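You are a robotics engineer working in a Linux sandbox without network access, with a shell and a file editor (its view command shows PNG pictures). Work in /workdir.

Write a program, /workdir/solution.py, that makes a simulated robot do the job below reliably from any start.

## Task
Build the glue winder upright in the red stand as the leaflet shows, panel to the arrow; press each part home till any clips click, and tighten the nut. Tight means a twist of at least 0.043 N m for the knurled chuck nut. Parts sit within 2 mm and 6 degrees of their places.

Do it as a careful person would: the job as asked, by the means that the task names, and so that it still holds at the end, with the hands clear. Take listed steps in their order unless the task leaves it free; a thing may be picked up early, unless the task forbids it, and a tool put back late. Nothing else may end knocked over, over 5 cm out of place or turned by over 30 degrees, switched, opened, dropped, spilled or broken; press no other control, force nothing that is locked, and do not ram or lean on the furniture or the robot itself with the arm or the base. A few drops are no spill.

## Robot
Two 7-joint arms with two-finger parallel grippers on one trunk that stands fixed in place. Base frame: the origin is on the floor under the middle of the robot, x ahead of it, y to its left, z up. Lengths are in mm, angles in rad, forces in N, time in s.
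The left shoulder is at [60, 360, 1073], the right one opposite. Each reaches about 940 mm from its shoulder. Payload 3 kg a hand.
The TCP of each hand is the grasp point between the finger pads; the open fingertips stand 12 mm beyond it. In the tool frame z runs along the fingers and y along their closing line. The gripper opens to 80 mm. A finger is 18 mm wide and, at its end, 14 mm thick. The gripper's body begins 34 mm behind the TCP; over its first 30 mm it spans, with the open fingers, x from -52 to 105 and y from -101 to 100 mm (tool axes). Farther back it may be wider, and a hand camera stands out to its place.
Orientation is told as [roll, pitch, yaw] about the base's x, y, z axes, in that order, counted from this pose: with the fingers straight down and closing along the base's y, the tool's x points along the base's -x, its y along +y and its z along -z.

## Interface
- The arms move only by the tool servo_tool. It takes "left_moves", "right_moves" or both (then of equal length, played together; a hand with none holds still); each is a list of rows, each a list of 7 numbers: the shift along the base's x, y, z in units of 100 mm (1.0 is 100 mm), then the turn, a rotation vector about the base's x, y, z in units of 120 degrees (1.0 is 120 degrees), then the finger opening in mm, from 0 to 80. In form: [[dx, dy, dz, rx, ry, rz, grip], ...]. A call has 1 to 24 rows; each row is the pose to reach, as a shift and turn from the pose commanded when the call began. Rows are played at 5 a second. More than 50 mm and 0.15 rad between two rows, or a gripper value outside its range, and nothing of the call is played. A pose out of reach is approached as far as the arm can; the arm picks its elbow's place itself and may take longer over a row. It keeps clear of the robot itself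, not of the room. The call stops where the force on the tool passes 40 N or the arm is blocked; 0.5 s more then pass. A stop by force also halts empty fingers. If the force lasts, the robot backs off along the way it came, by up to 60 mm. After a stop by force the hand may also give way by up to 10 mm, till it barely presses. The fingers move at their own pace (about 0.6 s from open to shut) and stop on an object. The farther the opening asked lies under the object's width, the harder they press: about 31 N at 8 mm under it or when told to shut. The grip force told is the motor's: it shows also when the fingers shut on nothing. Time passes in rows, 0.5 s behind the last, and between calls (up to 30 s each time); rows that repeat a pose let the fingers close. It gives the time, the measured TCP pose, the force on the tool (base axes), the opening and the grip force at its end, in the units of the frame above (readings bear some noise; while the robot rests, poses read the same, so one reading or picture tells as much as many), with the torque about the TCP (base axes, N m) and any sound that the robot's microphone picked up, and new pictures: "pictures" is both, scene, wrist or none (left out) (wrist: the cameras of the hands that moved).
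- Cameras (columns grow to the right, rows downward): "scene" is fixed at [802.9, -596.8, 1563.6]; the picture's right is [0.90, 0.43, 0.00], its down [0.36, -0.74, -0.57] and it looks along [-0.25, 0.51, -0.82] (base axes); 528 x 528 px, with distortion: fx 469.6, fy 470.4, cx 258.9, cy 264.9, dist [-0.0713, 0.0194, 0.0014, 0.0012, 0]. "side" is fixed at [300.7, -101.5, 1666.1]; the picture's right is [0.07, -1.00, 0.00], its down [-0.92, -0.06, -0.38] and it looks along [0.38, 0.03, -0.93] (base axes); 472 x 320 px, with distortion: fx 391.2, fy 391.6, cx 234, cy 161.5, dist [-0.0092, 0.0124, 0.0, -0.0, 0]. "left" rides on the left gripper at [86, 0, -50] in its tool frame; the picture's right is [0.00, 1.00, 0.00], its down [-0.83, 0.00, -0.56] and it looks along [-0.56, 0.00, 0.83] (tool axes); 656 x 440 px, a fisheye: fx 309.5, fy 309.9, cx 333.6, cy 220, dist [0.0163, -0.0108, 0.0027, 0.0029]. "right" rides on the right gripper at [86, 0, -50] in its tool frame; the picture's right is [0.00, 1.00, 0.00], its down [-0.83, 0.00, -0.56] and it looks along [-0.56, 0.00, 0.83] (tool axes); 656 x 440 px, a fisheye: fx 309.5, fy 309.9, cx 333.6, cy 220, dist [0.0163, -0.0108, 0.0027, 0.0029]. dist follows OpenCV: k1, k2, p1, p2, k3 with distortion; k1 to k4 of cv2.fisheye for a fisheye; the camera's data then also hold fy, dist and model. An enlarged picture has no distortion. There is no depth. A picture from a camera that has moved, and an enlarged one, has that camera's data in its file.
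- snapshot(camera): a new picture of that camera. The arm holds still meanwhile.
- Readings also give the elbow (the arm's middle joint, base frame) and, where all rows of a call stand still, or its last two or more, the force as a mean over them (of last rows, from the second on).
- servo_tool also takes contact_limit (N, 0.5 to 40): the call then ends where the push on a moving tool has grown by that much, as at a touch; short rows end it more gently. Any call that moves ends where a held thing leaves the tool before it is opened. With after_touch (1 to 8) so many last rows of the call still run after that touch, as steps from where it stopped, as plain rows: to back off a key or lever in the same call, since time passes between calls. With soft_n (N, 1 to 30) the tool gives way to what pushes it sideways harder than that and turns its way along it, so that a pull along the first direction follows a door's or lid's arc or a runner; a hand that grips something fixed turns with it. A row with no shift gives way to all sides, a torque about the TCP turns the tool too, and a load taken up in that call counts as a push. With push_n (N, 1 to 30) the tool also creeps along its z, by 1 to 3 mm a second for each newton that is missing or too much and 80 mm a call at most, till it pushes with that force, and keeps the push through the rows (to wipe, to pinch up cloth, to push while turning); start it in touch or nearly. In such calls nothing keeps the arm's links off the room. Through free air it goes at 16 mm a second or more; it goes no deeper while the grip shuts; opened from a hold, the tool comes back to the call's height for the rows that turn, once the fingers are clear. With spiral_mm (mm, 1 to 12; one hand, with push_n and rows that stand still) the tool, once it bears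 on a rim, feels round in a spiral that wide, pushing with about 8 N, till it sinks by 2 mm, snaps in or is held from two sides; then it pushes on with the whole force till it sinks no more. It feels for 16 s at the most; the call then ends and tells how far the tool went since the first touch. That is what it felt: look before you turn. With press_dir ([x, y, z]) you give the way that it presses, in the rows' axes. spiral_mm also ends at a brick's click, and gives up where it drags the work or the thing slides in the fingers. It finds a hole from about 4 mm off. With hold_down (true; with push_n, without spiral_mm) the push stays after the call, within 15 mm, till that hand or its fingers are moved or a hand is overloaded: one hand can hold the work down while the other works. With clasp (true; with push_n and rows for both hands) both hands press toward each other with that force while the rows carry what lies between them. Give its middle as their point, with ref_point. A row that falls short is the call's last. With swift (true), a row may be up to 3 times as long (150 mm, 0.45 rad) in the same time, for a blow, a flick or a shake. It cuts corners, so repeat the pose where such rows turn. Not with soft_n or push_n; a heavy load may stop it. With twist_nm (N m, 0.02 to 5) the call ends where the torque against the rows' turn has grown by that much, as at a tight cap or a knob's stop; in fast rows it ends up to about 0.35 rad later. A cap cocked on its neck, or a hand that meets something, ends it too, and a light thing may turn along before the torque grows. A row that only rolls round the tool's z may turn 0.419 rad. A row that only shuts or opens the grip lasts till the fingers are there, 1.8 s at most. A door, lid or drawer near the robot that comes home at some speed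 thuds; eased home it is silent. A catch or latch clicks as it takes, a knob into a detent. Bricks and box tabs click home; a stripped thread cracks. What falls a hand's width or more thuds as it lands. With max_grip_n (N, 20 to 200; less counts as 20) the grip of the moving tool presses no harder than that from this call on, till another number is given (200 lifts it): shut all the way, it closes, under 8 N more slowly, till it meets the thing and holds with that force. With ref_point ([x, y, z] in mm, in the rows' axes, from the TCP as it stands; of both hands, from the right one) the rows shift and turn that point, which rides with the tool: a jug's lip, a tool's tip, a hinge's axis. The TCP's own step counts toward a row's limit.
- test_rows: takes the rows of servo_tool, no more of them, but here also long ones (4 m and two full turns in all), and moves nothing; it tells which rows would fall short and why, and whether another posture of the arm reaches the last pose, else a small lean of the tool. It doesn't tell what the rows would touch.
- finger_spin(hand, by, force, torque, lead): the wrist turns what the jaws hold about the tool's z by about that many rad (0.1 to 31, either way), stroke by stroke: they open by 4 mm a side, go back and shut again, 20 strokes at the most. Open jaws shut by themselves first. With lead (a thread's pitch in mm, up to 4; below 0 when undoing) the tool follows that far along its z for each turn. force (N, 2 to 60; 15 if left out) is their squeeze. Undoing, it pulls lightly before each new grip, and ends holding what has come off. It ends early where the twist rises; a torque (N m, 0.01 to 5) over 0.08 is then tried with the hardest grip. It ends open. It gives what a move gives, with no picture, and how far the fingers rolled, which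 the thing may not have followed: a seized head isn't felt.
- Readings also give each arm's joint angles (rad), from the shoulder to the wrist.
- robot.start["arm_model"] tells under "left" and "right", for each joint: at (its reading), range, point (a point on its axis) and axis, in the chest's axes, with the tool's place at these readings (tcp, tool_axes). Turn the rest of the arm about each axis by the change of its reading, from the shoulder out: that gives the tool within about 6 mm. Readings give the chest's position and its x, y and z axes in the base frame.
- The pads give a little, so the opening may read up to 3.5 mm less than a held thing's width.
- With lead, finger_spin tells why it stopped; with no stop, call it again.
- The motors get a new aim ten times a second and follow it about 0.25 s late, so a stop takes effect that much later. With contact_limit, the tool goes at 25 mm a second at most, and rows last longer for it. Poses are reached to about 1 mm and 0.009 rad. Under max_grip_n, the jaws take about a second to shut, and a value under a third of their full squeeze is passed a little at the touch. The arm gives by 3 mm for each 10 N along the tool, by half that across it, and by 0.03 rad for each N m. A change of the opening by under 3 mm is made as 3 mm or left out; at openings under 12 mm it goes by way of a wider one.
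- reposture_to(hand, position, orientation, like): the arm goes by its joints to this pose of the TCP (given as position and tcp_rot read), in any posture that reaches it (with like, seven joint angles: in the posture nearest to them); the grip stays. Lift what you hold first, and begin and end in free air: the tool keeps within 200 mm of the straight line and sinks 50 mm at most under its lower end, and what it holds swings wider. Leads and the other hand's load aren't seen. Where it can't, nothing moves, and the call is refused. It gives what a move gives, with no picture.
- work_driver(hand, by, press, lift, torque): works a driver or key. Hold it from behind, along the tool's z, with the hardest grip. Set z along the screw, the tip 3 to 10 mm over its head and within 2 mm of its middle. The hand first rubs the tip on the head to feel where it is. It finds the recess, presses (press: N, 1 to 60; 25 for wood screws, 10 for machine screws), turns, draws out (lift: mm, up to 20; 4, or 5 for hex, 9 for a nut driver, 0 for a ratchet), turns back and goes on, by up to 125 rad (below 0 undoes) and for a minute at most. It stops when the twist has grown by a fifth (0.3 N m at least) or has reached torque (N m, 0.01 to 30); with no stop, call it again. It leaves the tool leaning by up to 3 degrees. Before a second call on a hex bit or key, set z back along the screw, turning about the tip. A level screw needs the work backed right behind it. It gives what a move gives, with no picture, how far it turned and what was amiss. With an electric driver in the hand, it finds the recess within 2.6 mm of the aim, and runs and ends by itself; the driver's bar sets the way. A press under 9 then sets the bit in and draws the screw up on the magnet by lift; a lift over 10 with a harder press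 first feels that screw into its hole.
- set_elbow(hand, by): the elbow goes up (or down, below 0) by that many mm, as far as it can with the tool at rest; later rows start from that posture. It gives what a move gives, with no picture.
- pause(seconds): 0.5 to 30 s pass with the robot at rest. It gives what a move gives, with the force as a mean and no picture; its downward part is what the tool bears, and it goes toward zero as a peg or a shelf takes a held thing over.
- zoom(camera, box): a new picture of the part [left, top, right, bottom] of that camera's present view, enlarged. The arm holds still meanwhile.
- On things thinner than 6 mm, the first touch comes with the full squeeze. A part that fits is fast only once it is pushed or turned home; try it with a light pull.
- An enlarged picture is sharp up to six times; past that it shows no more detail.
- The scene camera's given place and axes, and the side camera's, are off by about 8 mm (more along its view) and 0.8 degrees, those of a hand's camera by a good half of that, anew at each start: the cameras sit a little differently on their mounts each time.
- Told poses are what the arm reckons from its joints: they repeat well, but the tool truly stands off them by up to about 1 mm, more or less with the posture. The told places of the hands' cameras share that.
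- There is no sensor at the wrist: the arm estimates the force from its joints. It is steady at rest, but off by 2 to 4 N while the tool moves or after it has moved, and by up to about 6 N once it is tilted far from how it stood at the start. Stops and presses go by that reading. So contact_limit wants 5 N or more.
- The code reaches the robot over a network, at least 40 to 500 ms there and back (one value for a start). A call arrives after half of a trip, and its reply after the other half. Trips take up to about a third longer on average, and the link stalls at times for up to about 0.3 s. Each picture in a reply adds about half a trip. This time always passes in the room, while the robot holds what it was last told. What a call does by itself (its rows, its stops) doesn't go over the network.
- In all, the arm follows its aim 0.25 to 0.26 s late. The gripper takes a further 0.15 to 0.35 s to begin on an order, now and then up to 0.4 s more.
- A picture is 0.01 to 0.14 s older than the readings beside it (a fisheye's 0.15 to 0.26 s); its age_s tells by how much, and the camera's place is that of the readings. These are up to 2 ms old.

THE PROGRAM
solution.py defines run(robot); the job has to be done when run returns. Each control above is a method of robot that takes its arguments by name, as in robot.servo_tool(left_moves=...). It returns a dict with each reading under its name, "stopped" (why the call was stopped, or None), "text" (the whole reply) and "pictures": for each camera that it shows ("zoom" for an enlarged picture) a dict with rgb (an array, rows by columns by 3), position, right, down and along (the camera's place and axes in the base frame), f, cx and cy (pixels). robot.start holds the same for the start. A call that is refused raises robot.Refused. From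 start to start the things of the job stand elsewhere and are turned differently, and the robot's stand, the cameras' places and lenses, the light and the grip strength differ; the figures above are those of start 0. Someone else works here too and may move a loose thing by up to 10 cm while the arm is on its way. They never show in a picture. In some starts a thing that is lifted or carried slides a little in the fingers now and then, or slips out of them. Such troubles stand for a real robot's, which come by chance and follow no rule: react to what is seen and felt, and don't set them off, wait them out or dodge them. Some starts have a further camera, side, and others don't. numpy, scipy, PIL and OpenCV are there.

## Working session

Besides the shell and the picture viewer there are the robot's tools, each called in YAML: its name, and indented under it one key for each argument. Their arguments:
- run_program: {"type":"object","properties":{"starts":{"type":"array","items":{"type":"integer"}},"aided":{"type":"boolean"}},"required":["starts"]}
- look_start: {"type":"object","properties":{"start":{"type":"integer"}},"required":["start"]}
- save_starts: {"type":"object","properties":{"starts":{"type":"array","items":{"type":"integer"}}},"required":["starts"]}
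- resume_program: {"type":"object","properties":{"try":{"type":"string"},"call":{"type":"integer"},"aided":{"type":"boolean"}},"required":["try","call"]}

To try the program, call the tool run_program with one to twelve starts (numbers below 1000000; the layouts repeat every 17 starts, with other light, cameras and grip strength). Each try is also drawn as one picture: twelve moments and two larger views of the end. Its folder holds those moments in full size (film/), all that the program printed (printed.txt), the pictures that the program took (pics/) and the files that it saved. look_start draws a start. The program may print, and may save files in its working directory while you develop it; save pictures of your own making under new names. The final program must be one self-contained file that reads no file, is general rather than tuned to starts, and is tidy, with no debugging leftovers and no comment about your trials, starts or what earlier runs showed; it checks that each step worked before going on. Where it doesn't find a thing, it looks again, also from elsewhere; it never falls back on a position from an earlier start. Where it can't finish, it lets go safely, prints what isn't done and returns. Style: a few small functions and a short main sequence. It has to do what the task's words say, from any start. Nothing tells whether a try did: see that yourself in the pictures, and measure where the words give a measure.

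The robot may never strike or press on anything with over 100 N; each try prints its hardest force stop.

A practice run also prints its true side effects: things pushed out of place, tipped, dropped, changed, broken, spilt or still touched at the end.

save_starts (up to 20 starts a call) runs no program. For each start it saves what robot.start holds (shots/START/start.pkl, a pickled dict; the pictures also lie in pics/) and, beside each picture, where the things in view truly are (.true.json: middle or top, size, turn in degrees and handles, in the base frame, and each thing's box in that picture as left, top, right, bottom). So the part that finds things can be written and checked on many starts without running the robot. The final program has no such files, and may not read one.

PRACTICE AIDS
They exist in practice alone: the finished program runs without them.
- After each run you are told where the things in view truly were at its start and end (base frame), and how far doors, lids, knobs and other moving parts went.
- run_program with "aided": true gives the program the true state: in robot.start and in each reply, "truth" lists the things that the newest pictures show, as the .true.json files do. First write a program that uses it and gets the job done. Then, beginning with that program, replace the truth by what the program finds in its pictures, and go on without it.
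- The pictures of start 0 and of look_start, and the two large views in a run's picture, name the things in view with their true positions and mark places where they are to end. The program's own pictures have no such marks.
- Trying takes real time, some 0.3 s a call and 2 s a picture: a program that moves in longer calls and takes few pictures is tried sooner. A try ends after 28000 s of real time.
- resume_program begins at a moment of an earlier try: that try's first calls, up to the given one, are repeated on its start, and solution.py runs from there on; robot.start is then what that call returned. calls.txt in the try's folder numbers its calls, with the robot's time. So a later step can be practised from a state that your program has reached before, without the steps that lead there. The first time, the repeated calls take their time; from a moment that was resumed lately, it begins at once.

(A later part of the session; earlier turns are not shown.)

```bash
cd /workdir; cat src/d_vision.py src/d_wsearch.py src/h_survey.py
```

```text
# ---------------------------------------------------------------- seeing

SLANTS = 8


def colour_maps(rgb):
    """For each colour, how well each pixel agrees with it, from 0 to 1."""
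    hue, saturation, brightness = cv2.split(cv2.cvtColor(np.clip(rgb / 255, 0, 1), cv2.COLOR_RGB2HSV))
    channels = ((hue + 30) % 360 - 30, 8), (saturation, 0.12), (brightness, 0.08)
    return [np.prod([np.clip(1 + np.minimum(values - low, high - values) / soft, 0, 1)
                     for (values, soft), (low, high) in zip(channels, ranges)], axis=0) for ranges in COLOURS.values()]


def edge_maps(image):
    """For each slant, how clearly an edge of that slant passes by each pixel, from 0 to 1."""
    right, down = cv2.Sobel(image, -1, 1, 0) / 8, cv2.Sobel(image, -1, 0, 1) / 8
    slants = np.arange(SLANTS, dtype=np.float32) * np.pi / SLANTS
    slopes = np.array([np.linalg.norm(right * np.cos(a) + down * np.sin(a), axis=2) for a in slants])
    edges = np.maximum(slopes - 1.5 * np.roll(slopes, SLANTS // 2, axis=0) - 0.004, 0) / (slopes + 0.03)
    return [cv2.GaussianBlur(each, (0, 0), 0.8) for each in edges]


class View:
    """An enlarged picture, the camera's pose on what carries it, and the things that may stand in its way."""

    def __init__(self, picture, carrier, mount, screens=()):
        self.focal, self.centre = picture["f"], np.array([picture["cx"], picture["cy"]])
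        self.carrier, self.mount, self.screens = carrier, Thing(None, mount), list(screens)
        self.image = cv2.GaussianBlur(np.log(picture["rgb"].astype(np.float32) + 25), (0, 0), 1.0)
        self.maps = {}

    @property
    def camera(self):
        return self.carrier @ self.mount.pose

    @property
    def eye(self):
        return self.camera[:3, 3]

    def pixels(self, points):
        local = apply(inverse(self.camera), points)
        return local[..., :2] / np.maximum(local[..., 2:], 1) * self.focal + self.centre

    def point_at(self, pixel, height):
        ray = self.camera[:3, :3] @ np.r_[(pixel - self.centre) / self.focal, 1]
        return self.eye + ray * (height - self.eye[2]) / min(ray[2], -0.05)

    def scale(self, point):
        """Pixels per mm at this point."""
        return self.focal / max((point - self.eye) @ self.camera[:3, 2], 1)

    def shows(self, points, thing=None):
        """Which of these points (of the thing) lie in the picture with nothing in their way."""
        pixels = self.pixels(points)
        shown = np.all((pixels > 4) & (pixels < np.array(self.image.shape[1::-1]) - 5), axis=1)
        for screen in self.screens:
            if thing is None or screen.shape is not thing.shape:
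                shown[shown] = ~screen.hides(self.eye, points[shown])
        return shown

    def edges(self, thing):
        """The numbers of the thing's edge points that show, and how much each counts."""
        chosen, weights = thing.shape.edges_from(apply(inverse(thing.pose), self.eye))
        shown = self.shows(apply(thing.pose, thing.shape.points[chosen]), thing)
        return chosen[shown], weights[shown]

    def trace(self, thing, chosen):
        """These edge points in the room and in the picture, and the way across each edge in the picture."""
        points = apply(thing.pose, thing.shape.points[chosen])
        pixels = self.pixels(points)
        along = self.pixels(points + 0.01 * thing.shape.tangents[chosen] @ thing.pose[:3, :3].T) - pixels
        return points, pixels, unit(along[:, ::-1] * (1, -1))

    def nearest_edges(self, pixels, across, width):
        """How many pixels across from each place the picture has its best edge, and how sure that is (0 to 1)."""
        steps = np.arange(-int(3 * width) - 3, int(3 * width) + 4)
        lines = pixels[:, None] + steps[None, :, None] * across[:, None]
        beside = across[:, None, ::-1] * (2, -2)
        profile = sum(cv2.remap(self.image, (lines + k * beside).astype(np.float32), None, cv2.INTER_LINEAR,
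                                borderMode=cv2.BORDER_REPLICATE) for k in (-1, 0, 1)) / 3
        slope = np.linalg.norm(profile[:, 2:] - profile[:, :-2], axis=2)
        before, here, after = slope[:, :-2], slope[:, 1:-1], slope[:, 2:]
        offsets = steps[2:-2] + np.clip((before - after) / np.minimum(2 * (before - 2 * here + after), -1e-9), -0.5, 0.5)
        peaks = (here >= before) & (here > after) & (here > 0.02)
        sure = peaks * here / (here + 0.08) * np.exp(-(offsets / width) ** 2 / 2)
        return offsets[np.arange(len(pixels)), sure.argmax(axis=1)], sure.max(axis=1)

    def evidence(self, grain):
        """The edge and colour maps of the picture, shrunk by about this many pixels to one, and the exact factor."""
        shrink = min(1.0, 1.5 ** -np.round(np.log(grain) / np.log(1.5)))
        if shrink not in self.maps:
            small = cv2.resize(self.image, None, fx=shrink, fy=shrink, interpolation=cv2.INTER_AREA)
            self.maps[shrink] = (np.array(edge_maps(small) + colour_maps(np.exp(small) - 25)) * 255).astype(np.uint8)
        return self.maps[shrink], shrink

    def colour_dots(self, thing, chosen):
        """The pixels, maps and weights of those of these dots that show; each colour counts about the same."""
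        points = apply(thing.pose, thing.shape.dots[chosen])
        shown = self.shows(points, thing)
        colours = thing.shape.dot_colours[chosen][shown]
        weights = 1 / (np.bincount(colours, minlength=1)[colours] + 3)
        return self.pixels(points[shown]), SLANTS + colours, weights / max(weights.sum(), 1e-9)

    def colour_share(self, thing):
        """How well the picture has the thing's colours where they belong, from 0 to 1."""
        pixels, layers, weights = self.colour_dots(thing, thing.shape.dots_from(apply(inverse(thing.pose), self.eye)))
        if not len(pixels):
            return 0.0
        rgb = np.exp(self.image[tuple(np.round(pixels[:, ::-1]).astype(int).T)]) - 25
        return np.array(colour_maps(rgb[None]))[layers - SLANTS, 0, np.arange(len(rgb))] @ weights

    def match(self, thing, reach, grain=0.35):
        """How well the thing fits the picture at best when shifted by up to reach (mm), and that shift in pixels."""
        chosen, counts, dots = thing.shape.sketch_from(apply(inverse(thing.pose), self.eye))
        points, pixels, across = self.trace(thing, chosen)
        shown = self.shows(points, thing)
        if shown.sum() < 6:
            return 0.0, np.zeros(2)
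        slants = np.round(np.arctan2(across[:, 1], across[:, 0]) / np.pi * SLANTS).astype(int) % SLANTS
        dot_pixels, dot_layers, dot_weights = self.colour_dots(thing, dots)
        scale = self.scale(thing.middle)
        maps, shrink = self.evidence(grain * scale)
        span = int(reach * scale * shrink) + 1
        cells = np.round((np.r_[pixels[shown], dot_pixels] + 0.5) * shrink - 0.5).astype(int)[:, ::-1]
        low, high = cells.min(axis=0) - span, cells.max(axis=0) + span + 1
        piece = np.pad(maps[:, max(low[0], 0):high[0], max(low[1], 0):high[1]],
                       [(0, 0), *np.maximum(np.c_[-low, high - maps.shape[1:]], 0)])
        windows = np.lib.stride_tricks.sliding_window_view(piece, (2 * span + 1, 2 * span + 1), axis=(1, 2))
        windows = windows[(np.r_[slants[shown], dot_layers], *(cells - low - span).T)]
        edges = np.einsum("n,nij->ij", (counts[shown] / counts[shown].sum()).astype(np.float32), windows[:shown.sum()])
        colours = np.einsum("n,nij->ij", dot_weights.astype(np.float32), windows[shown.sum():])
        scores = edges / 255 * (0.3 + 0.7 * colours / 255) * np.sqrt(counts[shown].sum() / counts.sum())
        best = np.unravel_index(scores.argmax(), scores.shape)
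        return scores[best], (np.array(best[::-1]) - span) / shrink


def slack(frame, shifts, degrees):
    """How far a pose may be off, along and about the axes of a frame."""
    return frame, np.r_[np.broadcast_to(shifts, 3), np.radians(np.broadcast_to(degrees, 3))]


def levers(frame, points, ways):
    """How far points move along these ways for each shift and turn of the frame."""
    return np.c_[ways @ frame[:3, :3], np.cross(points - frame[:3, 3], ways) @ frame[:3, :3]]


def fit(sights, loose, reaches=(), widths=(0.5, 0.4, 0.3, 0.2, 0.15, 0.1, 0.1)):
    """Moves the loose things and camera mounts till the edges of each (view, thing) lie on those of the picture.

    First each thing is matched as a whole within the reaches, then edge by edge within the widths.
    Gives for each sight the share of its edges that was found, or nan where it hardly shows."""
    columns = {item: slice(6 * i, 6 * i + 6) for i, item in enumerate(loose)}
    stiffness = np.concatenate([spread for _, spread in loose.values()]) ** -2.0
    moved = np.zeros(len(stiffness))
    for round_, width in enumerate((*reaches, *widths), -len(reaches)):
        if round_ in (-len(reaches), 0, 4):
            edges = [view.edges(thing) for view, thing in sights]
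        normal, pull, shares = np.diag(stiffness), -stiffness * moved, np.full(len(sights), np.nan)
        for i, ((view, thing), (chosen, weights)) in enumerate(zip(sights, edges)):
            if len(chosen) < 6:
                continue
            points, pixels, across = view.trace(thing, chosen)
            scale = view.scale(points.mean(axis=0))
            if round_ < 0:
                score, offset = view.match(thing, width, max(min(width / 8, 0.35), width / 25))
                reach, offsets, sure = 1.5 * scale, across @ offset, np.full(len(chosen), score ** 2)
            else:
                reach = max(width * scale, 0.7)
                offsets, sure = view.nearest_edges(pixels, across, reach)
            ways = np.c_[across, -np.sum(across * (pixels - view.centre), axis=1) / view.focal] @ view.camera[:3, :3].T
            slopes = np.zeros((len(chosen), len(moved)))
            if thing in loose:
                slopes[:, columns[thing]] = levers(loose[thing][0], points, ways)
            if view.mount in loose:
                slopes[:, columns[view.mount]] = -levers(view.carrier @ loose[view.mount][0], points, ways)
            weighted = slopes.T * sure * weights * (scale / (2 * reach)) ** 2
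            normal, pull = normal + weighted @ slopes, pull + weighted @ offsets / scale
            shares[i] = sure @ weights / weights.sum()
        step = np.linalg.solve(normal, pull)
        moved += step
        for item, (frame, _) in loose.items():
            item.pose = frame @ nudge(step[columns[item]]) @ inverse(frame) @ item.pose
    return shares


def lock_on(sights, loose, reach):
    """A fit from that far off. It is made twice, as it may first catch on the edges next to the right ones."""
    fit(sights, loose, (reach, 2.5), (0.5, 0.4, 0.3))
    return fit(sights, loose, (1.2,), (0.25, 0.2, 0.15, 0.1, 0.1))


# ---------------------------------------------------------------- finding things

def resting(shape, rest, yaw, at):
    """The shape with its weight over the point and its lowest spot at that height."""
    dots = apply(turn(Z, yaw) @ rest, shape.dots)
    return Thing(shape, shift(*(at - np.r_[dots[:, :2].mean(axis=0), dots[:, 2].min()])) @ turn(Z, yaw) @ rest)


def turned(thing, degrees):
    """The thing, turned about the vertical through its middle."""
    return Thing(thing.shape, pose(thing.middle) @ turn(Z, degrees) @ pose(-thing.middle) @ thing.pose)


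def likely_places(view, size, colour, height):
    """Points at this height where the picture has the colour and edges that run in more than one direction."""
    scale = view.scale(view.point_at(np.array(view.image.shape[1::-1]) / 2, height))
    maps, shrink = view.evidence(0.7 * scale)
    blurred = np.array([cv2.GaussianBlur(np.float32(each) / 255, (0, 0), size * scale * shrink)
                        for each in (*maps[:SLANTS], maps[SLANTS + list(COLOURS).index(colour)])])
    heat = np.minimum(blurred[:SLANTS // 2], blurred[SLANTS // 2:SLANTS]).mean(axis=0) * np.minimum(blurred[-1] * 8, 1)
    peaks = np.argwhere((heat == cv2.dilate(heat, np.ones((9, 9)))) & (heat > 0.006))
    places = np.reshape([view.point_at((peak[::-1] + 0.5) / shrink, height)
                         for peak in peaks[np.argsort(-heat[tuple(peaks.T)])]], (-1, 3))
    return places[view.shows(places)]


def best_match(view, things, reach, grain):
    """That of the things which fits the view best when shifted level by up to reach, so shifted, with its score."""
    (score, offset), thing = max(((view.match(thing, reach, grain), thing) for thing in things), key=lambda pair: pair[0][0])
    place = view.point_at(view.pixels(thing.middle) + offset, thing.middle[2])
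    return score, Thing(thing.shape, pose(place - thing.middle) @ thing.pose)


def confirm(thing, views, play=(3, 3, 8), lean=6):
    """Fits the thing to all views that show it, the first one first, and tells how well it shows in them."""
    def loose():
        return {thing: slack(pose(thing.middle), play, (lean, lean, 6))}

    fit([(views[0], thing)], loose(), widths=(1.2, 0.8, 0.6, 0.4))
    views = [view for view in views if view.shows(thing.dots[::5], thing).mean() > 0.6]
    if not views:
        return 0.0
    cameras = {view.mount: slack(view.mount.pose, 0.5, 0.05) for view in views}
    shares = fit([(view, thing) for view in views], {**loose(), **cameras}, (np.max(play), 2))
    for mount, (was, _) in cameras.items():
        mount.pose = was
    return np.mean(np.nan_to_num(shares) * [view.colour_share(thing) for view in views]) * (1 if len(views) > 1 else 0.8)


def search(views, shape, colour, stances, height, allowed=lambda point: True, effort=1, mark=None):
    """The likeliest poses of the shape in these views, for some (rest, yaw), each with its score and the best first.

    The mark is the height up to which it catches the eye, if not all of it does."""
    things, matches, found = [resting(shape, rest, yaw, height * Z) for rest, yaw in stances], [], []
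    striking = shape.dots if mark is None else shape.dots[shape.dots[:, 2] < mark]
    spots = [apply(thing.pose, striking.mean(axis=0)) for thing in things]
    size = np.linalg.norm(apply(things[-1].pose, striking)[:, :2].std(axis=0))
    for view in views:
        places = filter(allowed, likely_places(view, np.clip(size / 2, 3, 9), colour, height))
        for place in itertools.islice(places, effort * max(3, 20 // len(stances))):
            there = [Thing(shape, pose(view.point_at(view.pixels(place), spot[2]) - spot) @ thing.pose)
                     for spot, thing in zip(spots, things)]
            matches.append((*best_match(view, there, 4 + size, max(size / 20, 0.6)), view))
    for score, thing, view in sorted(matches, key=lambda match: -match[0])[:6 * effort]:
        if score > 0.15 and not any(good > 0.35 and np.linalg.norm(thing.middle - other.middle) < 12 for good, other in found):
            found.append((confirm(thing, [view] + [other for other in views if other is not view]), thing))
    return sorted(found, key=lambda pair: -pair[0])


# ---------------------------------------------------------------- getting to know the table

def view_from_above(room, arm, point, radius, away=330):
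    """A picture of a place on the table from the arm's side, or None if the arm can't get there."""
    facing = heading(point - arm.chain.points[0])
    stations = [(facing + aside, elevation, away + more)
                for more in (0, 90, 220) for elevation in (62, 52, 72, 40) for aside in (0, 30, -30)]
    return room.look(arm, point, radius) if room.go_to_see(arm, point, stations) else None


def find_stand(room):
    """Finds the stand in wide views of the table and checks it from nearer. Gives the wide views."""
    for ahead, aside in ((600, 170), (520, 330), (720, 60)):
        views = [view_from_above(room, arm, np.array([ahead, side * aside, room.table]), 450, away=480)
                 for arm, side in zip(room.arms, (1, -1))]
        views = [view for view in views if view]
        for _, stand in search(views, STAND, "red", [(UPRIGHT, yaw) for yaw in range(0, 90, 10)], room.table)[:3]:
            view = view_from_above(room, room.nearest_arm(stand.middle), stand.middle, 90)
            if not view:
                continue
            quarters = [best_match(view, [turned(stand, quarter + a) for a in (-6, -3, 0, 3, 6)], 30, 0.8)[1]
                        for quarter in (0, 90, 180, 270)]
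            score, stand = max(((confirm(each, [view], lean=0.1), each) for each in quarters), key=lambda pair: pair[0])
            if score > 0.25:
                room.things.update({"stand": stand, "leaflet": Thing(LEAFLET, stand.pose @ shift(y=160)),
                                    "next kit": Thing(NEXT_KIT, stand.pose)})
                return views
    raise Trouble("the red stand is nowhere to be seen")


def calibrate(room, arm):
    """Finds how the camera truly sits on the hand, from pictures of the fingers, and then the stand by that camera."""
    stand, fingers, sights = room.things["stand"], [], []
    facing = heading(stand.middle - arm.chain.points[0])
    for opening, asides in zip((70, 50, 30), ((0, 15, -15), (70, 55, 40, 25, 10), (-70, -55, -40, -25, -10))):
        if room.go_to_see(arm, stand.middle, [(facing + aside, elevation, away) for away, elevation in (
                (260, 55), (380, 45), (550, 40)) for aside in asides]):
            sights.append((room.look(arm, stand.middle, 65), stand))
        arm.set_grip(opening, rest=3)
        view = View(arm.zoom(arm.tool[:3, 3], opening / 2 + 32), np.eye(4), arm.mount, [Thing(PALM, np.eye(4))])
        fingers += [(view, Thing(FINGER, inverse(arm.tool) @ finger.pose)) for finger in arm.fingers()]
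    mount = Thing(None, arm.mount)
    for view, _ in fingers + sights:
        view.mount = mount
    if np.nanmean(fit(fingers, {mount: slack(mount.pose, 4, 0.6)}, (7, 3, 1.5))) < 0.3:
        raise Trouble(f"the {arm.side} camera doesn't show its fingers where they should be")
    arm.mount = mount.pose
    fit(sights, {stand: slack(stand.pose, 20, (0.1, 0.1, 3))}, (25, 4, 2))


def find_fixtures(room, overviews, views):
    """Finds the leaflet and the two boards, each near its place round the stand."""
    stand = room.things["stand"].pose
    room.table = stand[2, 3]
    room.things.update({"bolts": Thing(BOLTS, stand), "next kit": Thing(NEXT_KIT, stand)})
    for name, shape, at in (("leaflet", LEAFLET, (-10, 195)), ("left board", BOARD, (-150, -15)), ("right board", BOARD, (155, -25))):
        guesses = [Thing(shape, stand @ shift(*at) @ turn(Z, yaw)) for yaw in np.arange(-15, 15.1, 1.5)]
        found = [best_match(view, guesses, 90, 2.5)[1] for view in overviews]
        scores = [np.nanmean(np.r_[0, fit([(view, thing) for view in overviews + views], {thing: slack(
            thing.pose, (10, 10, 0.1), (0.01, 0.01, 2))}, widths=(6, 5, 4, 3, 2, 1.5, 1))]) for thing in found]
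        thing = found[np.argmax(np.multiply(scores, [sum(view.colour_share(each) for view in overviews) for each in found]))]
        room.things[name] = thing if shape is LEAFLET else Thing(POSTS[name], thing.pose)


def second_look(room, shape, thing):
    """Whether a close view from another side bears out that the thing is there, and has this shape."""
    arm, seen = room.nearest_arm(thing.middle), Thing(shape, thing.pose)
    facing = heading(thing.middle - arm.chain.points[0])
    if not room.go_to_see(arm, thing.middle, [(facing + aside, elevation, away) for away, elevation in (
            (230, 55), (330, 50), (450, 45)) for aside in (40, -40, 20, -20, 0)]):
        return False
    view = room.look(arm, thing.middle, shape.radius + 25, room.screens())
    _, seen = best_match(view, [turned(seen, yaw) for yaw in (0, -5, 5)], 12, 0.5)
    score = confirm(seen, [view], play=(3, 3, 1))
    thing.pose = seen.pose
    return score > 0.27


def identify(room, parts, views, tumbled=False):
    """Notes those of the parts that the views show, the surest first and no two in one place."""
    def sought(part):
        return ROD_IN_HOLDER if part.name == "rod" and not tumbled else part.shape

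    for effort in (1, 3):
        for view in views:
            view.screens += [thing for thing in room.screens() if thing not in view.screens]
        found = [(score, part, Thing(part.shape, thing.pose)) for part in parts if part.name not in room.things
                 for score, thing in search(views, sought(part), part.colour, part.stances(tumbled), room.table + 4,
                                            room.on_table, effort, part.mark)]
        for score, part, thing in sorted(found, key=lambda each: -each[0]):
            if score > 0.26 / effort ** 0.4 and part.name not in room.things and room.has_place_for(part, thing):
                if score > 0.45 or second_look(room, sought(part), thing):
                    room.things[part.name] = thing


def scan(room, places, away=330):
    """Views of these places (in the stand's axes), each by the arm nearest to it."""
    points, views = apply(room.things["stand"].pose, places), []
    for arm in room.arms:
        mine = [point for point in points if room.nearest_arm(point) is arm]
        if mine:
            room.park(room.other(arm))
        views += [view_from_above(room, arm, point, 0.41 * away, away) for point in mine]
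    return [view for view in views if view]


TILES = [(x, y, 0) for i, x in enumerate((-240, -80, 80, 240)) for y in (-150, -10, 130)[::(-1) ** i]]


def survey(room):
    overviews = find_stand(room)
    for arm in sorted(room.arms, key=lambda arm: arm is room.nearest_arm(room.things["stand"].middle)):
        room.park(room.other(arm))
        calibrate(room, arm)
    for view, arm in zip(overviews, room.arms):
        view.mount.pose = arm.mount
    views = scan(room, TILES)
    find_fixtures(room, overviews, views)
    identify(room, PARTS.values(), views)


def find(room, part):
    """Looks for a part that has gone astray: round where it was last, then all over the table, then from farther off."""
    last = apply(inverse(room.things["stand"].pose), room.misses.get(part.name, np.zeros((0, 3)))[-1:]) * (1, 1, 0)
    for places, away in ((np.reshape([(at - 30 * X, at + 30 * X) for at in last], (-1, 3)), 330), (TILES, 300), (TILES, 420)):
        identify(room, [part], scan(room, places, away), tumbled=True)
        if part.name in room.things:
            return
    raise Trouble(f"the {part.name} is nowhere to be seen")
```

```bash
cd /workdir; cat src/i_plan.py src/j_hands.py
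```

```text
# ---------------------------------------------------------------- choosing grasps

TILTS = sorted({*range(-165, 181, 15), -50, -40, 40, 50})
SQUARE, ASKEW = ((0, 0),), (*[(lean, 0) for lean in (-8, 8, -16, 16)], *[(0, skew) for skew in (-15, 15, -30, 30)])
EFFORTS = list(itertools.product((SQUARE, ASKEW), (SPARE_AT_EASE, SPARE_AT_LEAST)))
HAND_CORNERS = np.array([corner for box in HAND for corner in itertools.product(*box.T)])


def nearest_rest(at):
    return max((UPRIGHT, UPSIDE_DOWN, ON_FRONT, ON_BACK, ON_SIDE, inverse(ON_SIDE)), key=lambda rest: rest[2, :3] @ at[2, :3])


def centred(shape, load):
    """The pose in the tool, shifted to the middle between the fingers."""
    return shift(y=-apply(load, shape.middle)[1]) @ load


class Grasp:
    """A way to hold a part, given by the tool's pose on it and the height from which on the pads bear.

    Where room is short the hand leans to one side or is skewed about the vertical; the part follows as the fingers close."""

    def __init__(self, part, tool, width, tips, cost, lean=0, skew=0):
        self.part, self.pose, self.width, self.cost, self.lean, self.skew = part, tool, width, cost, lean, skew
        self.opening = max(width + 7 + abs(skew) * min(part.shape.radius, 30) / 30, 14)
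        self.stretch, self.boxes = np.arange(max(tips, 0), part.top, 0.1)[:, None] * Z, finger_boxes(width, self.opening)
        self.tips = np.array(list(itertools.product((-8.8, 8.8), np.unique(self.boxes[[0, 3], :, 1]), (-5, 12.4))))

    def firm(self, load):
        """Whether the pads cover enough of the part's axis when it has this pose in the tool."""
        x, _, z = np.abs(apply(load, self.stretch) - 4 * Z).T
        return np.sum((x < 7.5) & (z < 8.6) & (0.78 * x + z < 13)) >= min(0.6 * len(x), 40)

    def on(self, room, at, spare):
        """The tool's pose on the part at a pose, that far over the floor, and the part's pose in the tool then; or None."""
        tool = at @ self.pose
        if abs(tool[2, 1]) > 0.35 or tool[2, 2] > -0.4:
            return None
        middle = pose(apply(tool, 7.5 * Z))
        leaning = middle @ turn(Z, self.skew) @ turn(unit(np.cross(tool[:3, 1], Z)), self.lean) @ inverse(middle)
        tips = apply(leaning @ tool, self.tips)
        tool = shift(z=max(0.0, spare - np.min(tips[:, 2] - room.floor(tips, 1.5)))) @ leaning @ tool
        load = centred(self.part.shape, inverse(tool) @ leaning @ at)
        return (tool, load) if self.firm(load) else None


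def grasps_of(part, leans):
    """Grasps across the part, turned about its axis and tilted about the closing line; a round one also from end to end."""
    for side, tilt, tips, (lean, skew) in itertools.product(part.sides or range(0, 360, 30), TILTS, part.tips, leans):
        tool = turn(Z, side) @ turn(Y, tilt) @ DOWNWARD @ shift(x=4 * np.sin(np.radians(tilt)), z=-7.5)
        cost = 0.6 * part.tips.index(tips) + 0.2 * (side in part.sides[2:]) + abs(skew) / 20
        yield Grasp(part, shift(z=tips - apply(tool, PAD)[:, 2].min()) @ tool, part.width(side), tips, cost, lean, skew)
    for side, way, (lean, skew) in itertools.product(range(0, 360, 30), (90, -90), leans):
        if not part.sides and part.shape.high[2] < 40:
            tool = pose(part.shape.middle) @ turn(Z, side) @ turn(X, way) @ shift(z=-6)
            yield Grasp(part, tool, part.shape.high[2], 0, 0.8 + abs(skew) / 20, lean, skew)


@dataclass(eq=False)
class Move:
    """One grasp that takes a part to a goal, with what it costs and the loose parts that are in its way."""
    arm: Arm
    grasp: Grasp
    tool: np.ndarray
    load: np.ndarray
    cost: float
    blockers: list
    goal: np.ndarray = None
    last: bool = False  # whether the goal is in the build


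class Planner:
    """Finds ways to move one part among the other things."""

    def __init__(self, room, part, begun=None):
        self.room, self.part, self.at, self.begun, self.patience = room, part, room.things[part.name].pose, begun, 30000
        self.grasps = {}
        self.loose = {name: room.things[name].dots for name in room.loose() if name not in (part.name, "rod")}
        self.build = room.dots(without=set(room.things) - set(room.built))
        self.fixed = room.dots(without=[part.name, *self.loose, *room.built])
        self.everything, self.holds, self.reached, self.spare = room.dots(without=[part.name]), {}, {}, SPARE_AT_EASE

    def judge(self, grasp, tool):
        """What it costs to have the hand there, and the loose parts in its way; None if it can't be there."""
        self.patience -= 1
        if self.patience < 0:
            raise Trouble(f"no way was found to move the {self.part.name}")
        corners = apply(tool, HAND_CORNERS)
        headroom = np.min(corners[:, 2] - self.room.floor(corners, 15))
        if (headroom < 4 or gap(HAND, tool, self.fixed) < 6 or gap(HAND, tool, self.build) < 5
                or gap(grasp.boxes, tool, self.build) < 0.1 or gap(grasp.boxes, tool, self.fixed) < 0.4):
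            return None
        gaps = {name: min(gap(grasp.boxes, tool, dots), gap(HAND, tool, dots) - 2)
                for name, dots in self.loose.items() if np.abs(dots[0] - tool[:3, 3]).max() < 220}
        blockers = [name for name in gaps if gaps[name] < 2]
        tight = min([10, headroom, *[each for each in gaps.values() if each >= 2]])
        return 1.5 * np.arccos(np.clip(-tool[2, 2], -1, 1)) + 3 / tight + 6 * len(blockers), blockers

    def reaches(self, arm, tool, rise):
        """Whether the arm gets there, and that much higher too."""
        key = arm.side, rise, self.spare.sum(), tool.round(1).tobytes()
        if key not in self.reached:
            joints = arm.chain.reach(tool, self.spare)
            self.reached[key] = (joints is not None and self.room.links_leeway(arm, joints, self.everything) > 0
                                 and arm.chain.solve(shift(z=rise) @ tool, joints, SPARE_AT_LEAST / 2) is not None)
        return self.reached[key]

    def holds_at(self, at, leans):
        """The ways to take hold of the part at a pose, the cheapest first. One that is begun counts as cheaper."""
        key, dots = (at.tobytes(), leans), apply(at, self.part.shape.dots)
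        if leans not in self.grasps:
            self.grasps[leans] = list(grasps_of(self.part, leans))
        if key not in self.holds:
            spare = 0.7 + min(0.0, np.min(dots[:, 2] - self.room.floor(dots, -2))) if at is self.at else 1.1
            holds = []
            for grasp in self.grasps[leans]:
                tool, load = grasp.on(self.room, at, spare) or (None, None)
                verdict = tool is not None and gap(HAND, tool, dots) > 4 and self.judge(grasp, tool)
                if verdict and grasp.skew and cKDTree(apply(tool @ load, self.part.shape.dots)).query(
                        self.everything, distance_upper_bound=2)[0].min() < 2:
                    continue
                for arm in self.room.arms if verdict else ():
                    begun = self.begun is not None and self.begun.arm is arm and angle(self.begun.tool, tool) < 20
                    cost = grasp.cost + verdict[0] + arm.effort(tool) + 5 * abs(tool[2, 1]) - 0.7 * begun
                    holds.append(Move(arm, grasp, tool, load, cost, verdict[1]))
            self.holds[key] = sorted(holds, key=lambda hold: hold.cost)
        return self.holds[key]

    def moves(self, at, goals, leans=SQUARE, rise=30):
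        """For each hold of the part at a pose, the best way to one of the goals."""
        for hold in self.holds_at(at, leans):
            options = []
            for goal in goals:
                tool = goal @ inverse(hold.load)
                tips = apply(tool, hold.grasp.tips)
                verdict = (tool[2, 2] < -0.4 and np.all(tips[:, 2] > self.room.floor(tips) + 0.3)
                           and self.reaches(hold.arm, hold.tool, 50) and self.judge(hold.grasp, tool))
                if verdict:
                    options.append(replace(hold, goal=goal, cost=hold.cost + verdict[0] + hold.arm.effort(tool),
                                           blockers=hold.blockers + verdict[1]))
            yield from itertools.islice((move for move in sorted(options, key=lambda move: move.cost)
                                         if self.reaches(hold.arm, move.goal @ inverse(hold.load), rise)), 1)

    def best_move(self, at, goals, leans=SQUARE, rise=30):
        return min(itertools.islice(self.moves(at, goals, leans, rise), 6), key=lambda move: move.cost, default=None)

    def seats(self):
        """The poses in the build that are right for the part."""
        spins = (0,) if self.part.name == "housing" else (0, 180) if self.part.sides else range(0, 360, 30)
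        return [self.room.things[self.part.base].pose @ shift(z=self.part.seat + self.part.drop) @ turn(Z, spin) for spin in spins]

    def free_spots(self, away_from=()):
        """A few level places on the mat and the boards with much room round them, near the robot and off these points."""
        grid = apply(self.room.things["stand"].pose, list(itertools.product(range(-230, 231, 10), range(-170, 101, 10), [0])))
        crowd = np.r_[self.everything[self.everything[:, 2] < self.room.table + 100], np.reshape(away_from, (-1, 3))]
        space, size = cKDTree(crowd[:, :2]).query(grid[:, :2])[0], np.linalg.norm(self.part.shape.high[:2]) + 3
        near = np.min([np.linalg.norm(grid - arm.chain.points[0], axis=1) for arm in self.room.arms], axis=0)
        good = (space > self.part.shape.radius + 8) & (self.room.floor(grid, size) == self.room.floor(grid, -size))
        spots = []
        for spot in grid[good][np.argsort((np.abs(near - 620) / 6 - np.minimum(space, 80))[good])]:
            if len(spots) < 5 and all(np.linalg.norm(spot - other) > 60 for other in spots):
                spots.append(np.r_[spot[:2], self.room.floor(spot)])
        return spots

    def stopovers(self, rests, away_from=()):
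        """Poses at free spots in which the part lies flat, in lists by rest and spot."""
        for rest, spot in itertools.product(rests, self.free_spots(away_from)):
            things = [resting(self.part.shape, rest, yaw, spot) for yaw in range(0, 360, 30)]
            yield [thing.pose for thing in things
                   if np.all(self.room.floor(thing.dots, 3) == spot[2]) and np.all(self.room.floor(thing.dots, -3) == spot[2])]

    def toward_seat(self, at, stops, leans=SQUARE):
        """The first move of a way into the build on which the part is put down so many times, or None."""
        if not stops:
            return self.best_move(at, self.seats(), leans, self.build[:, 2].max() - self.seats()[0][2, 3] + 15)
        lying = (ON_FRONT, ON_SIDE) if at[2, 2] < -0.7 else () if at[2, 2] > 0.7 else (nearest_rest(at),)
        for goals in self.stopovers((UPRIGHT, *lying)):
            moves = [move for move in (self.best_move(at, [goal], leans) for goal in goals) if move]
            for move in sorted(moves, key=lambda move: move.cost):
                if self.toward_seat(move.goal, stops - 1):
                    return move
        return None

    def next_move(self):
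        """The next move toward the seat, by the way with the fewest stops."""
        for stops, leans, self.spare in [(stops, leans, spare) for counts in ((0, 1), (2,)) for leans, spare in EFFORTS
                                         for stops in counts]:
            move = self.toward_seat(self.at, stops, leans)
            if move:
                return replace(move, last=not stops)
        raise Trouble(f"there is no way to bring the {self.part.name} to its place")

    def move_aside(self, away_from):
        """A move that takes the part to a free spot off these points, upright if that can be."""
        for leans, self.spare in EFFORTS:
            for goals in self.stopovers((UPRIGHT, nearest_rest(self.at)), away_from):
                move = self.best_move(self.at, goals, leans)
                if move:
                    return move
        raise Trouble(f"there is no way to put the {self.part.name} aside")


# ---------------------------------------------------------------- taking and putting down

def over(room, arm, tool, opening, margin):
    """The tool's pose, raised till the hand and its load are that far from everything."""
    boxes, dots = hand_boxes(opening, arm.load), room.dots()
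    for _ in range(150):
        if min(gap(boxes, tool, dots), lowest(boxes, tool) - room.table - 5) >= margin:
            break
        tool = shift(z=2) @ tool
    return tool


def settled(part, at):
    """The pose with a small tilt taken out, and with its x level if the part is round and doesn't stand."""
    if not part.sides and abs(at[2, 2]) < 0.99:
        at = at @ turn(Z, np.degrees(np.arctan2(at[2, 0], -at[2, 1])))
    tilt, middle = np.cross(at[:3, :3] @ nearest_rest(at)[2, :3], Z), pose(apply(at, part.shape.middle))
    return middle @ nudge(np.r_[0, 0, 0, tilt]) @ inverse(middle) @ at if np.linalg.norm(tilt) < 0.09 else at


def measure(room, move):
    """Fits the part's pose to two close views from over it, and tells whether it is there."""
    arm, part, opening = move.arm, move.grasp.part, move.grasp.opening
    thing = room.things[part.name]
    room.park(room.other(arm))
    hover = over(room, arm, move.tool, opening, 12)
    swings = [pose(thing.middle) @ turn(Z, degrees) @ pose(-thing.middle) @ hover for degrees in (50, -50, 30, -30)]
    firsts = sorted(swings[:2], key=lambda tool: angle(tool, arm.tool)) + swings[2:] + [shift(z=50) @ hover]
    if not any(room.try_move(arm, over(room, arm, tool, opening, 12), opening) for tool in firsts):
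        room.move(arm, shift(z=30) @ hover, opening)
    views = [room.look(arm, thing.middle, part.shape.radius + 12, room.screens())]
    room.move(arm, hover, opening)
    views.append(room.look(arm, thing.middle, part.shape.radius + 12, room.screens()))
    sights = [(view, thing) for view in views]
    lock_on(sights, {thing: slack(pose(thing.middle), 4, (4, 4, 6))}, 6)
    thing.pose = settled(part, thing.pose)
    shares = fit(sights, {thing: slack(pose(thing.middle), 1, (0.01, 0.01, 2))}, (1.2,), (0.25, 0.2, 0.15, 0.1))
    return np.mean(np.nan_to_num(shares) * [view.colour_share(thing) for view in views]) > 0.2


def rise(room, arm, margin=15):
    """Goes straight up till the hand and its load are clear."""
    arm.go(path(arm.aim, over(room, arm, arm.aim, arm.width, margin), speed=8))


def grip(room, move):
    """Takes hold of the part and lifts it."""
    arm, grasp, name = move.arm, move.grasp, move.grasp.part.name
    hover = over(room, arm, move.tool, grasp.opening, 10)
    room.move(arm, hover, grasp.opening, rest=0)
    arm.home_in(move.tool)
    load = inverse(arm.tool) @ move.tool @ move.load
    arm.set_grip(0, rest=2)
    note('  width',arm.width,'of %.1f'%grasp.width,arm.reply[arm.side+'_finger_force'])
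    if not -4 < arm.width - grasp.width < 1.5:
        raise Trouble(f"the fingers didn't get the {name}")
    shape = room.things.pop(name).shape
    arm.load, arm.grasp = Thing(shape, centred(shape, pose(load[:3, 3], move.load[:3, :3]))), grasp
    rise(room, arm)


def let_go(room, arm):
    """Opens the fingers and draws them back. Gives the part that they held."""
    thing = room.things[arm.grasp.part.name] = arm.held()
    arm.load = None
    arm.set_grip(arm.grasp.opening, rest=2)
    rise(room, arm, 8)
    return thing


def put_down(room, arm, goal):
    tool = goal @ inverse(arm.load.pose)
    room.move(arm, over(room, arm, tool, arm.width, 12), rest=1)
    arm.home_in(tool)
    let_go(room, arm)


def take(room, part, plan=Planner.next_move, depth=0):
    """Takes the part by the move that the plan gives, once nothing is in the way and a close look bears it out."""
    looks = []
    for _ in range(9):
        if part.name not in room.things:
            find(room, part)
        move = plan(Planner(room, part, looks[-1] if looks else None))
        note(part.name,move.arm.side,label(move.grasp),'last' if move.last else 'stopover %s'%six(move.goal),move.blockers)
        if move.blockers and depth < 2:
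            near = np.r_[apply(move.tool, HAND_CORNERS), room.things[part.name].dots]
            aside = take(room, PARTS[move.blockers[0]], lambda planner: planner.move_aside(near), depth + 1)
            put_down(room, aside.arm, aside.goal)
        elif move.blockers:
            break
        elif looks and looks[-1].arm is move.arm and (len(looks) > 1 or angle(looks[-1].tool, move.tool) < 40):
            grip(room, move)
            return move
        elif measure(room, move):
            looks.append(move)
        else:
            room.lose(part.name)
            looks = []
    raise Trouble(f"the {part.name} can't be taken")


def fetch(room, part):
    """Takes the part in a way that lets it go into the build; turns it or hands it on by putting it down."""
    for _ in range(5):
        move = take(room, part)
        if move.last:
            return move
        put_down(room, move.arm, move.goal)
    raise Trouble(f"the {part.name} can't be brought into a fit position")
```

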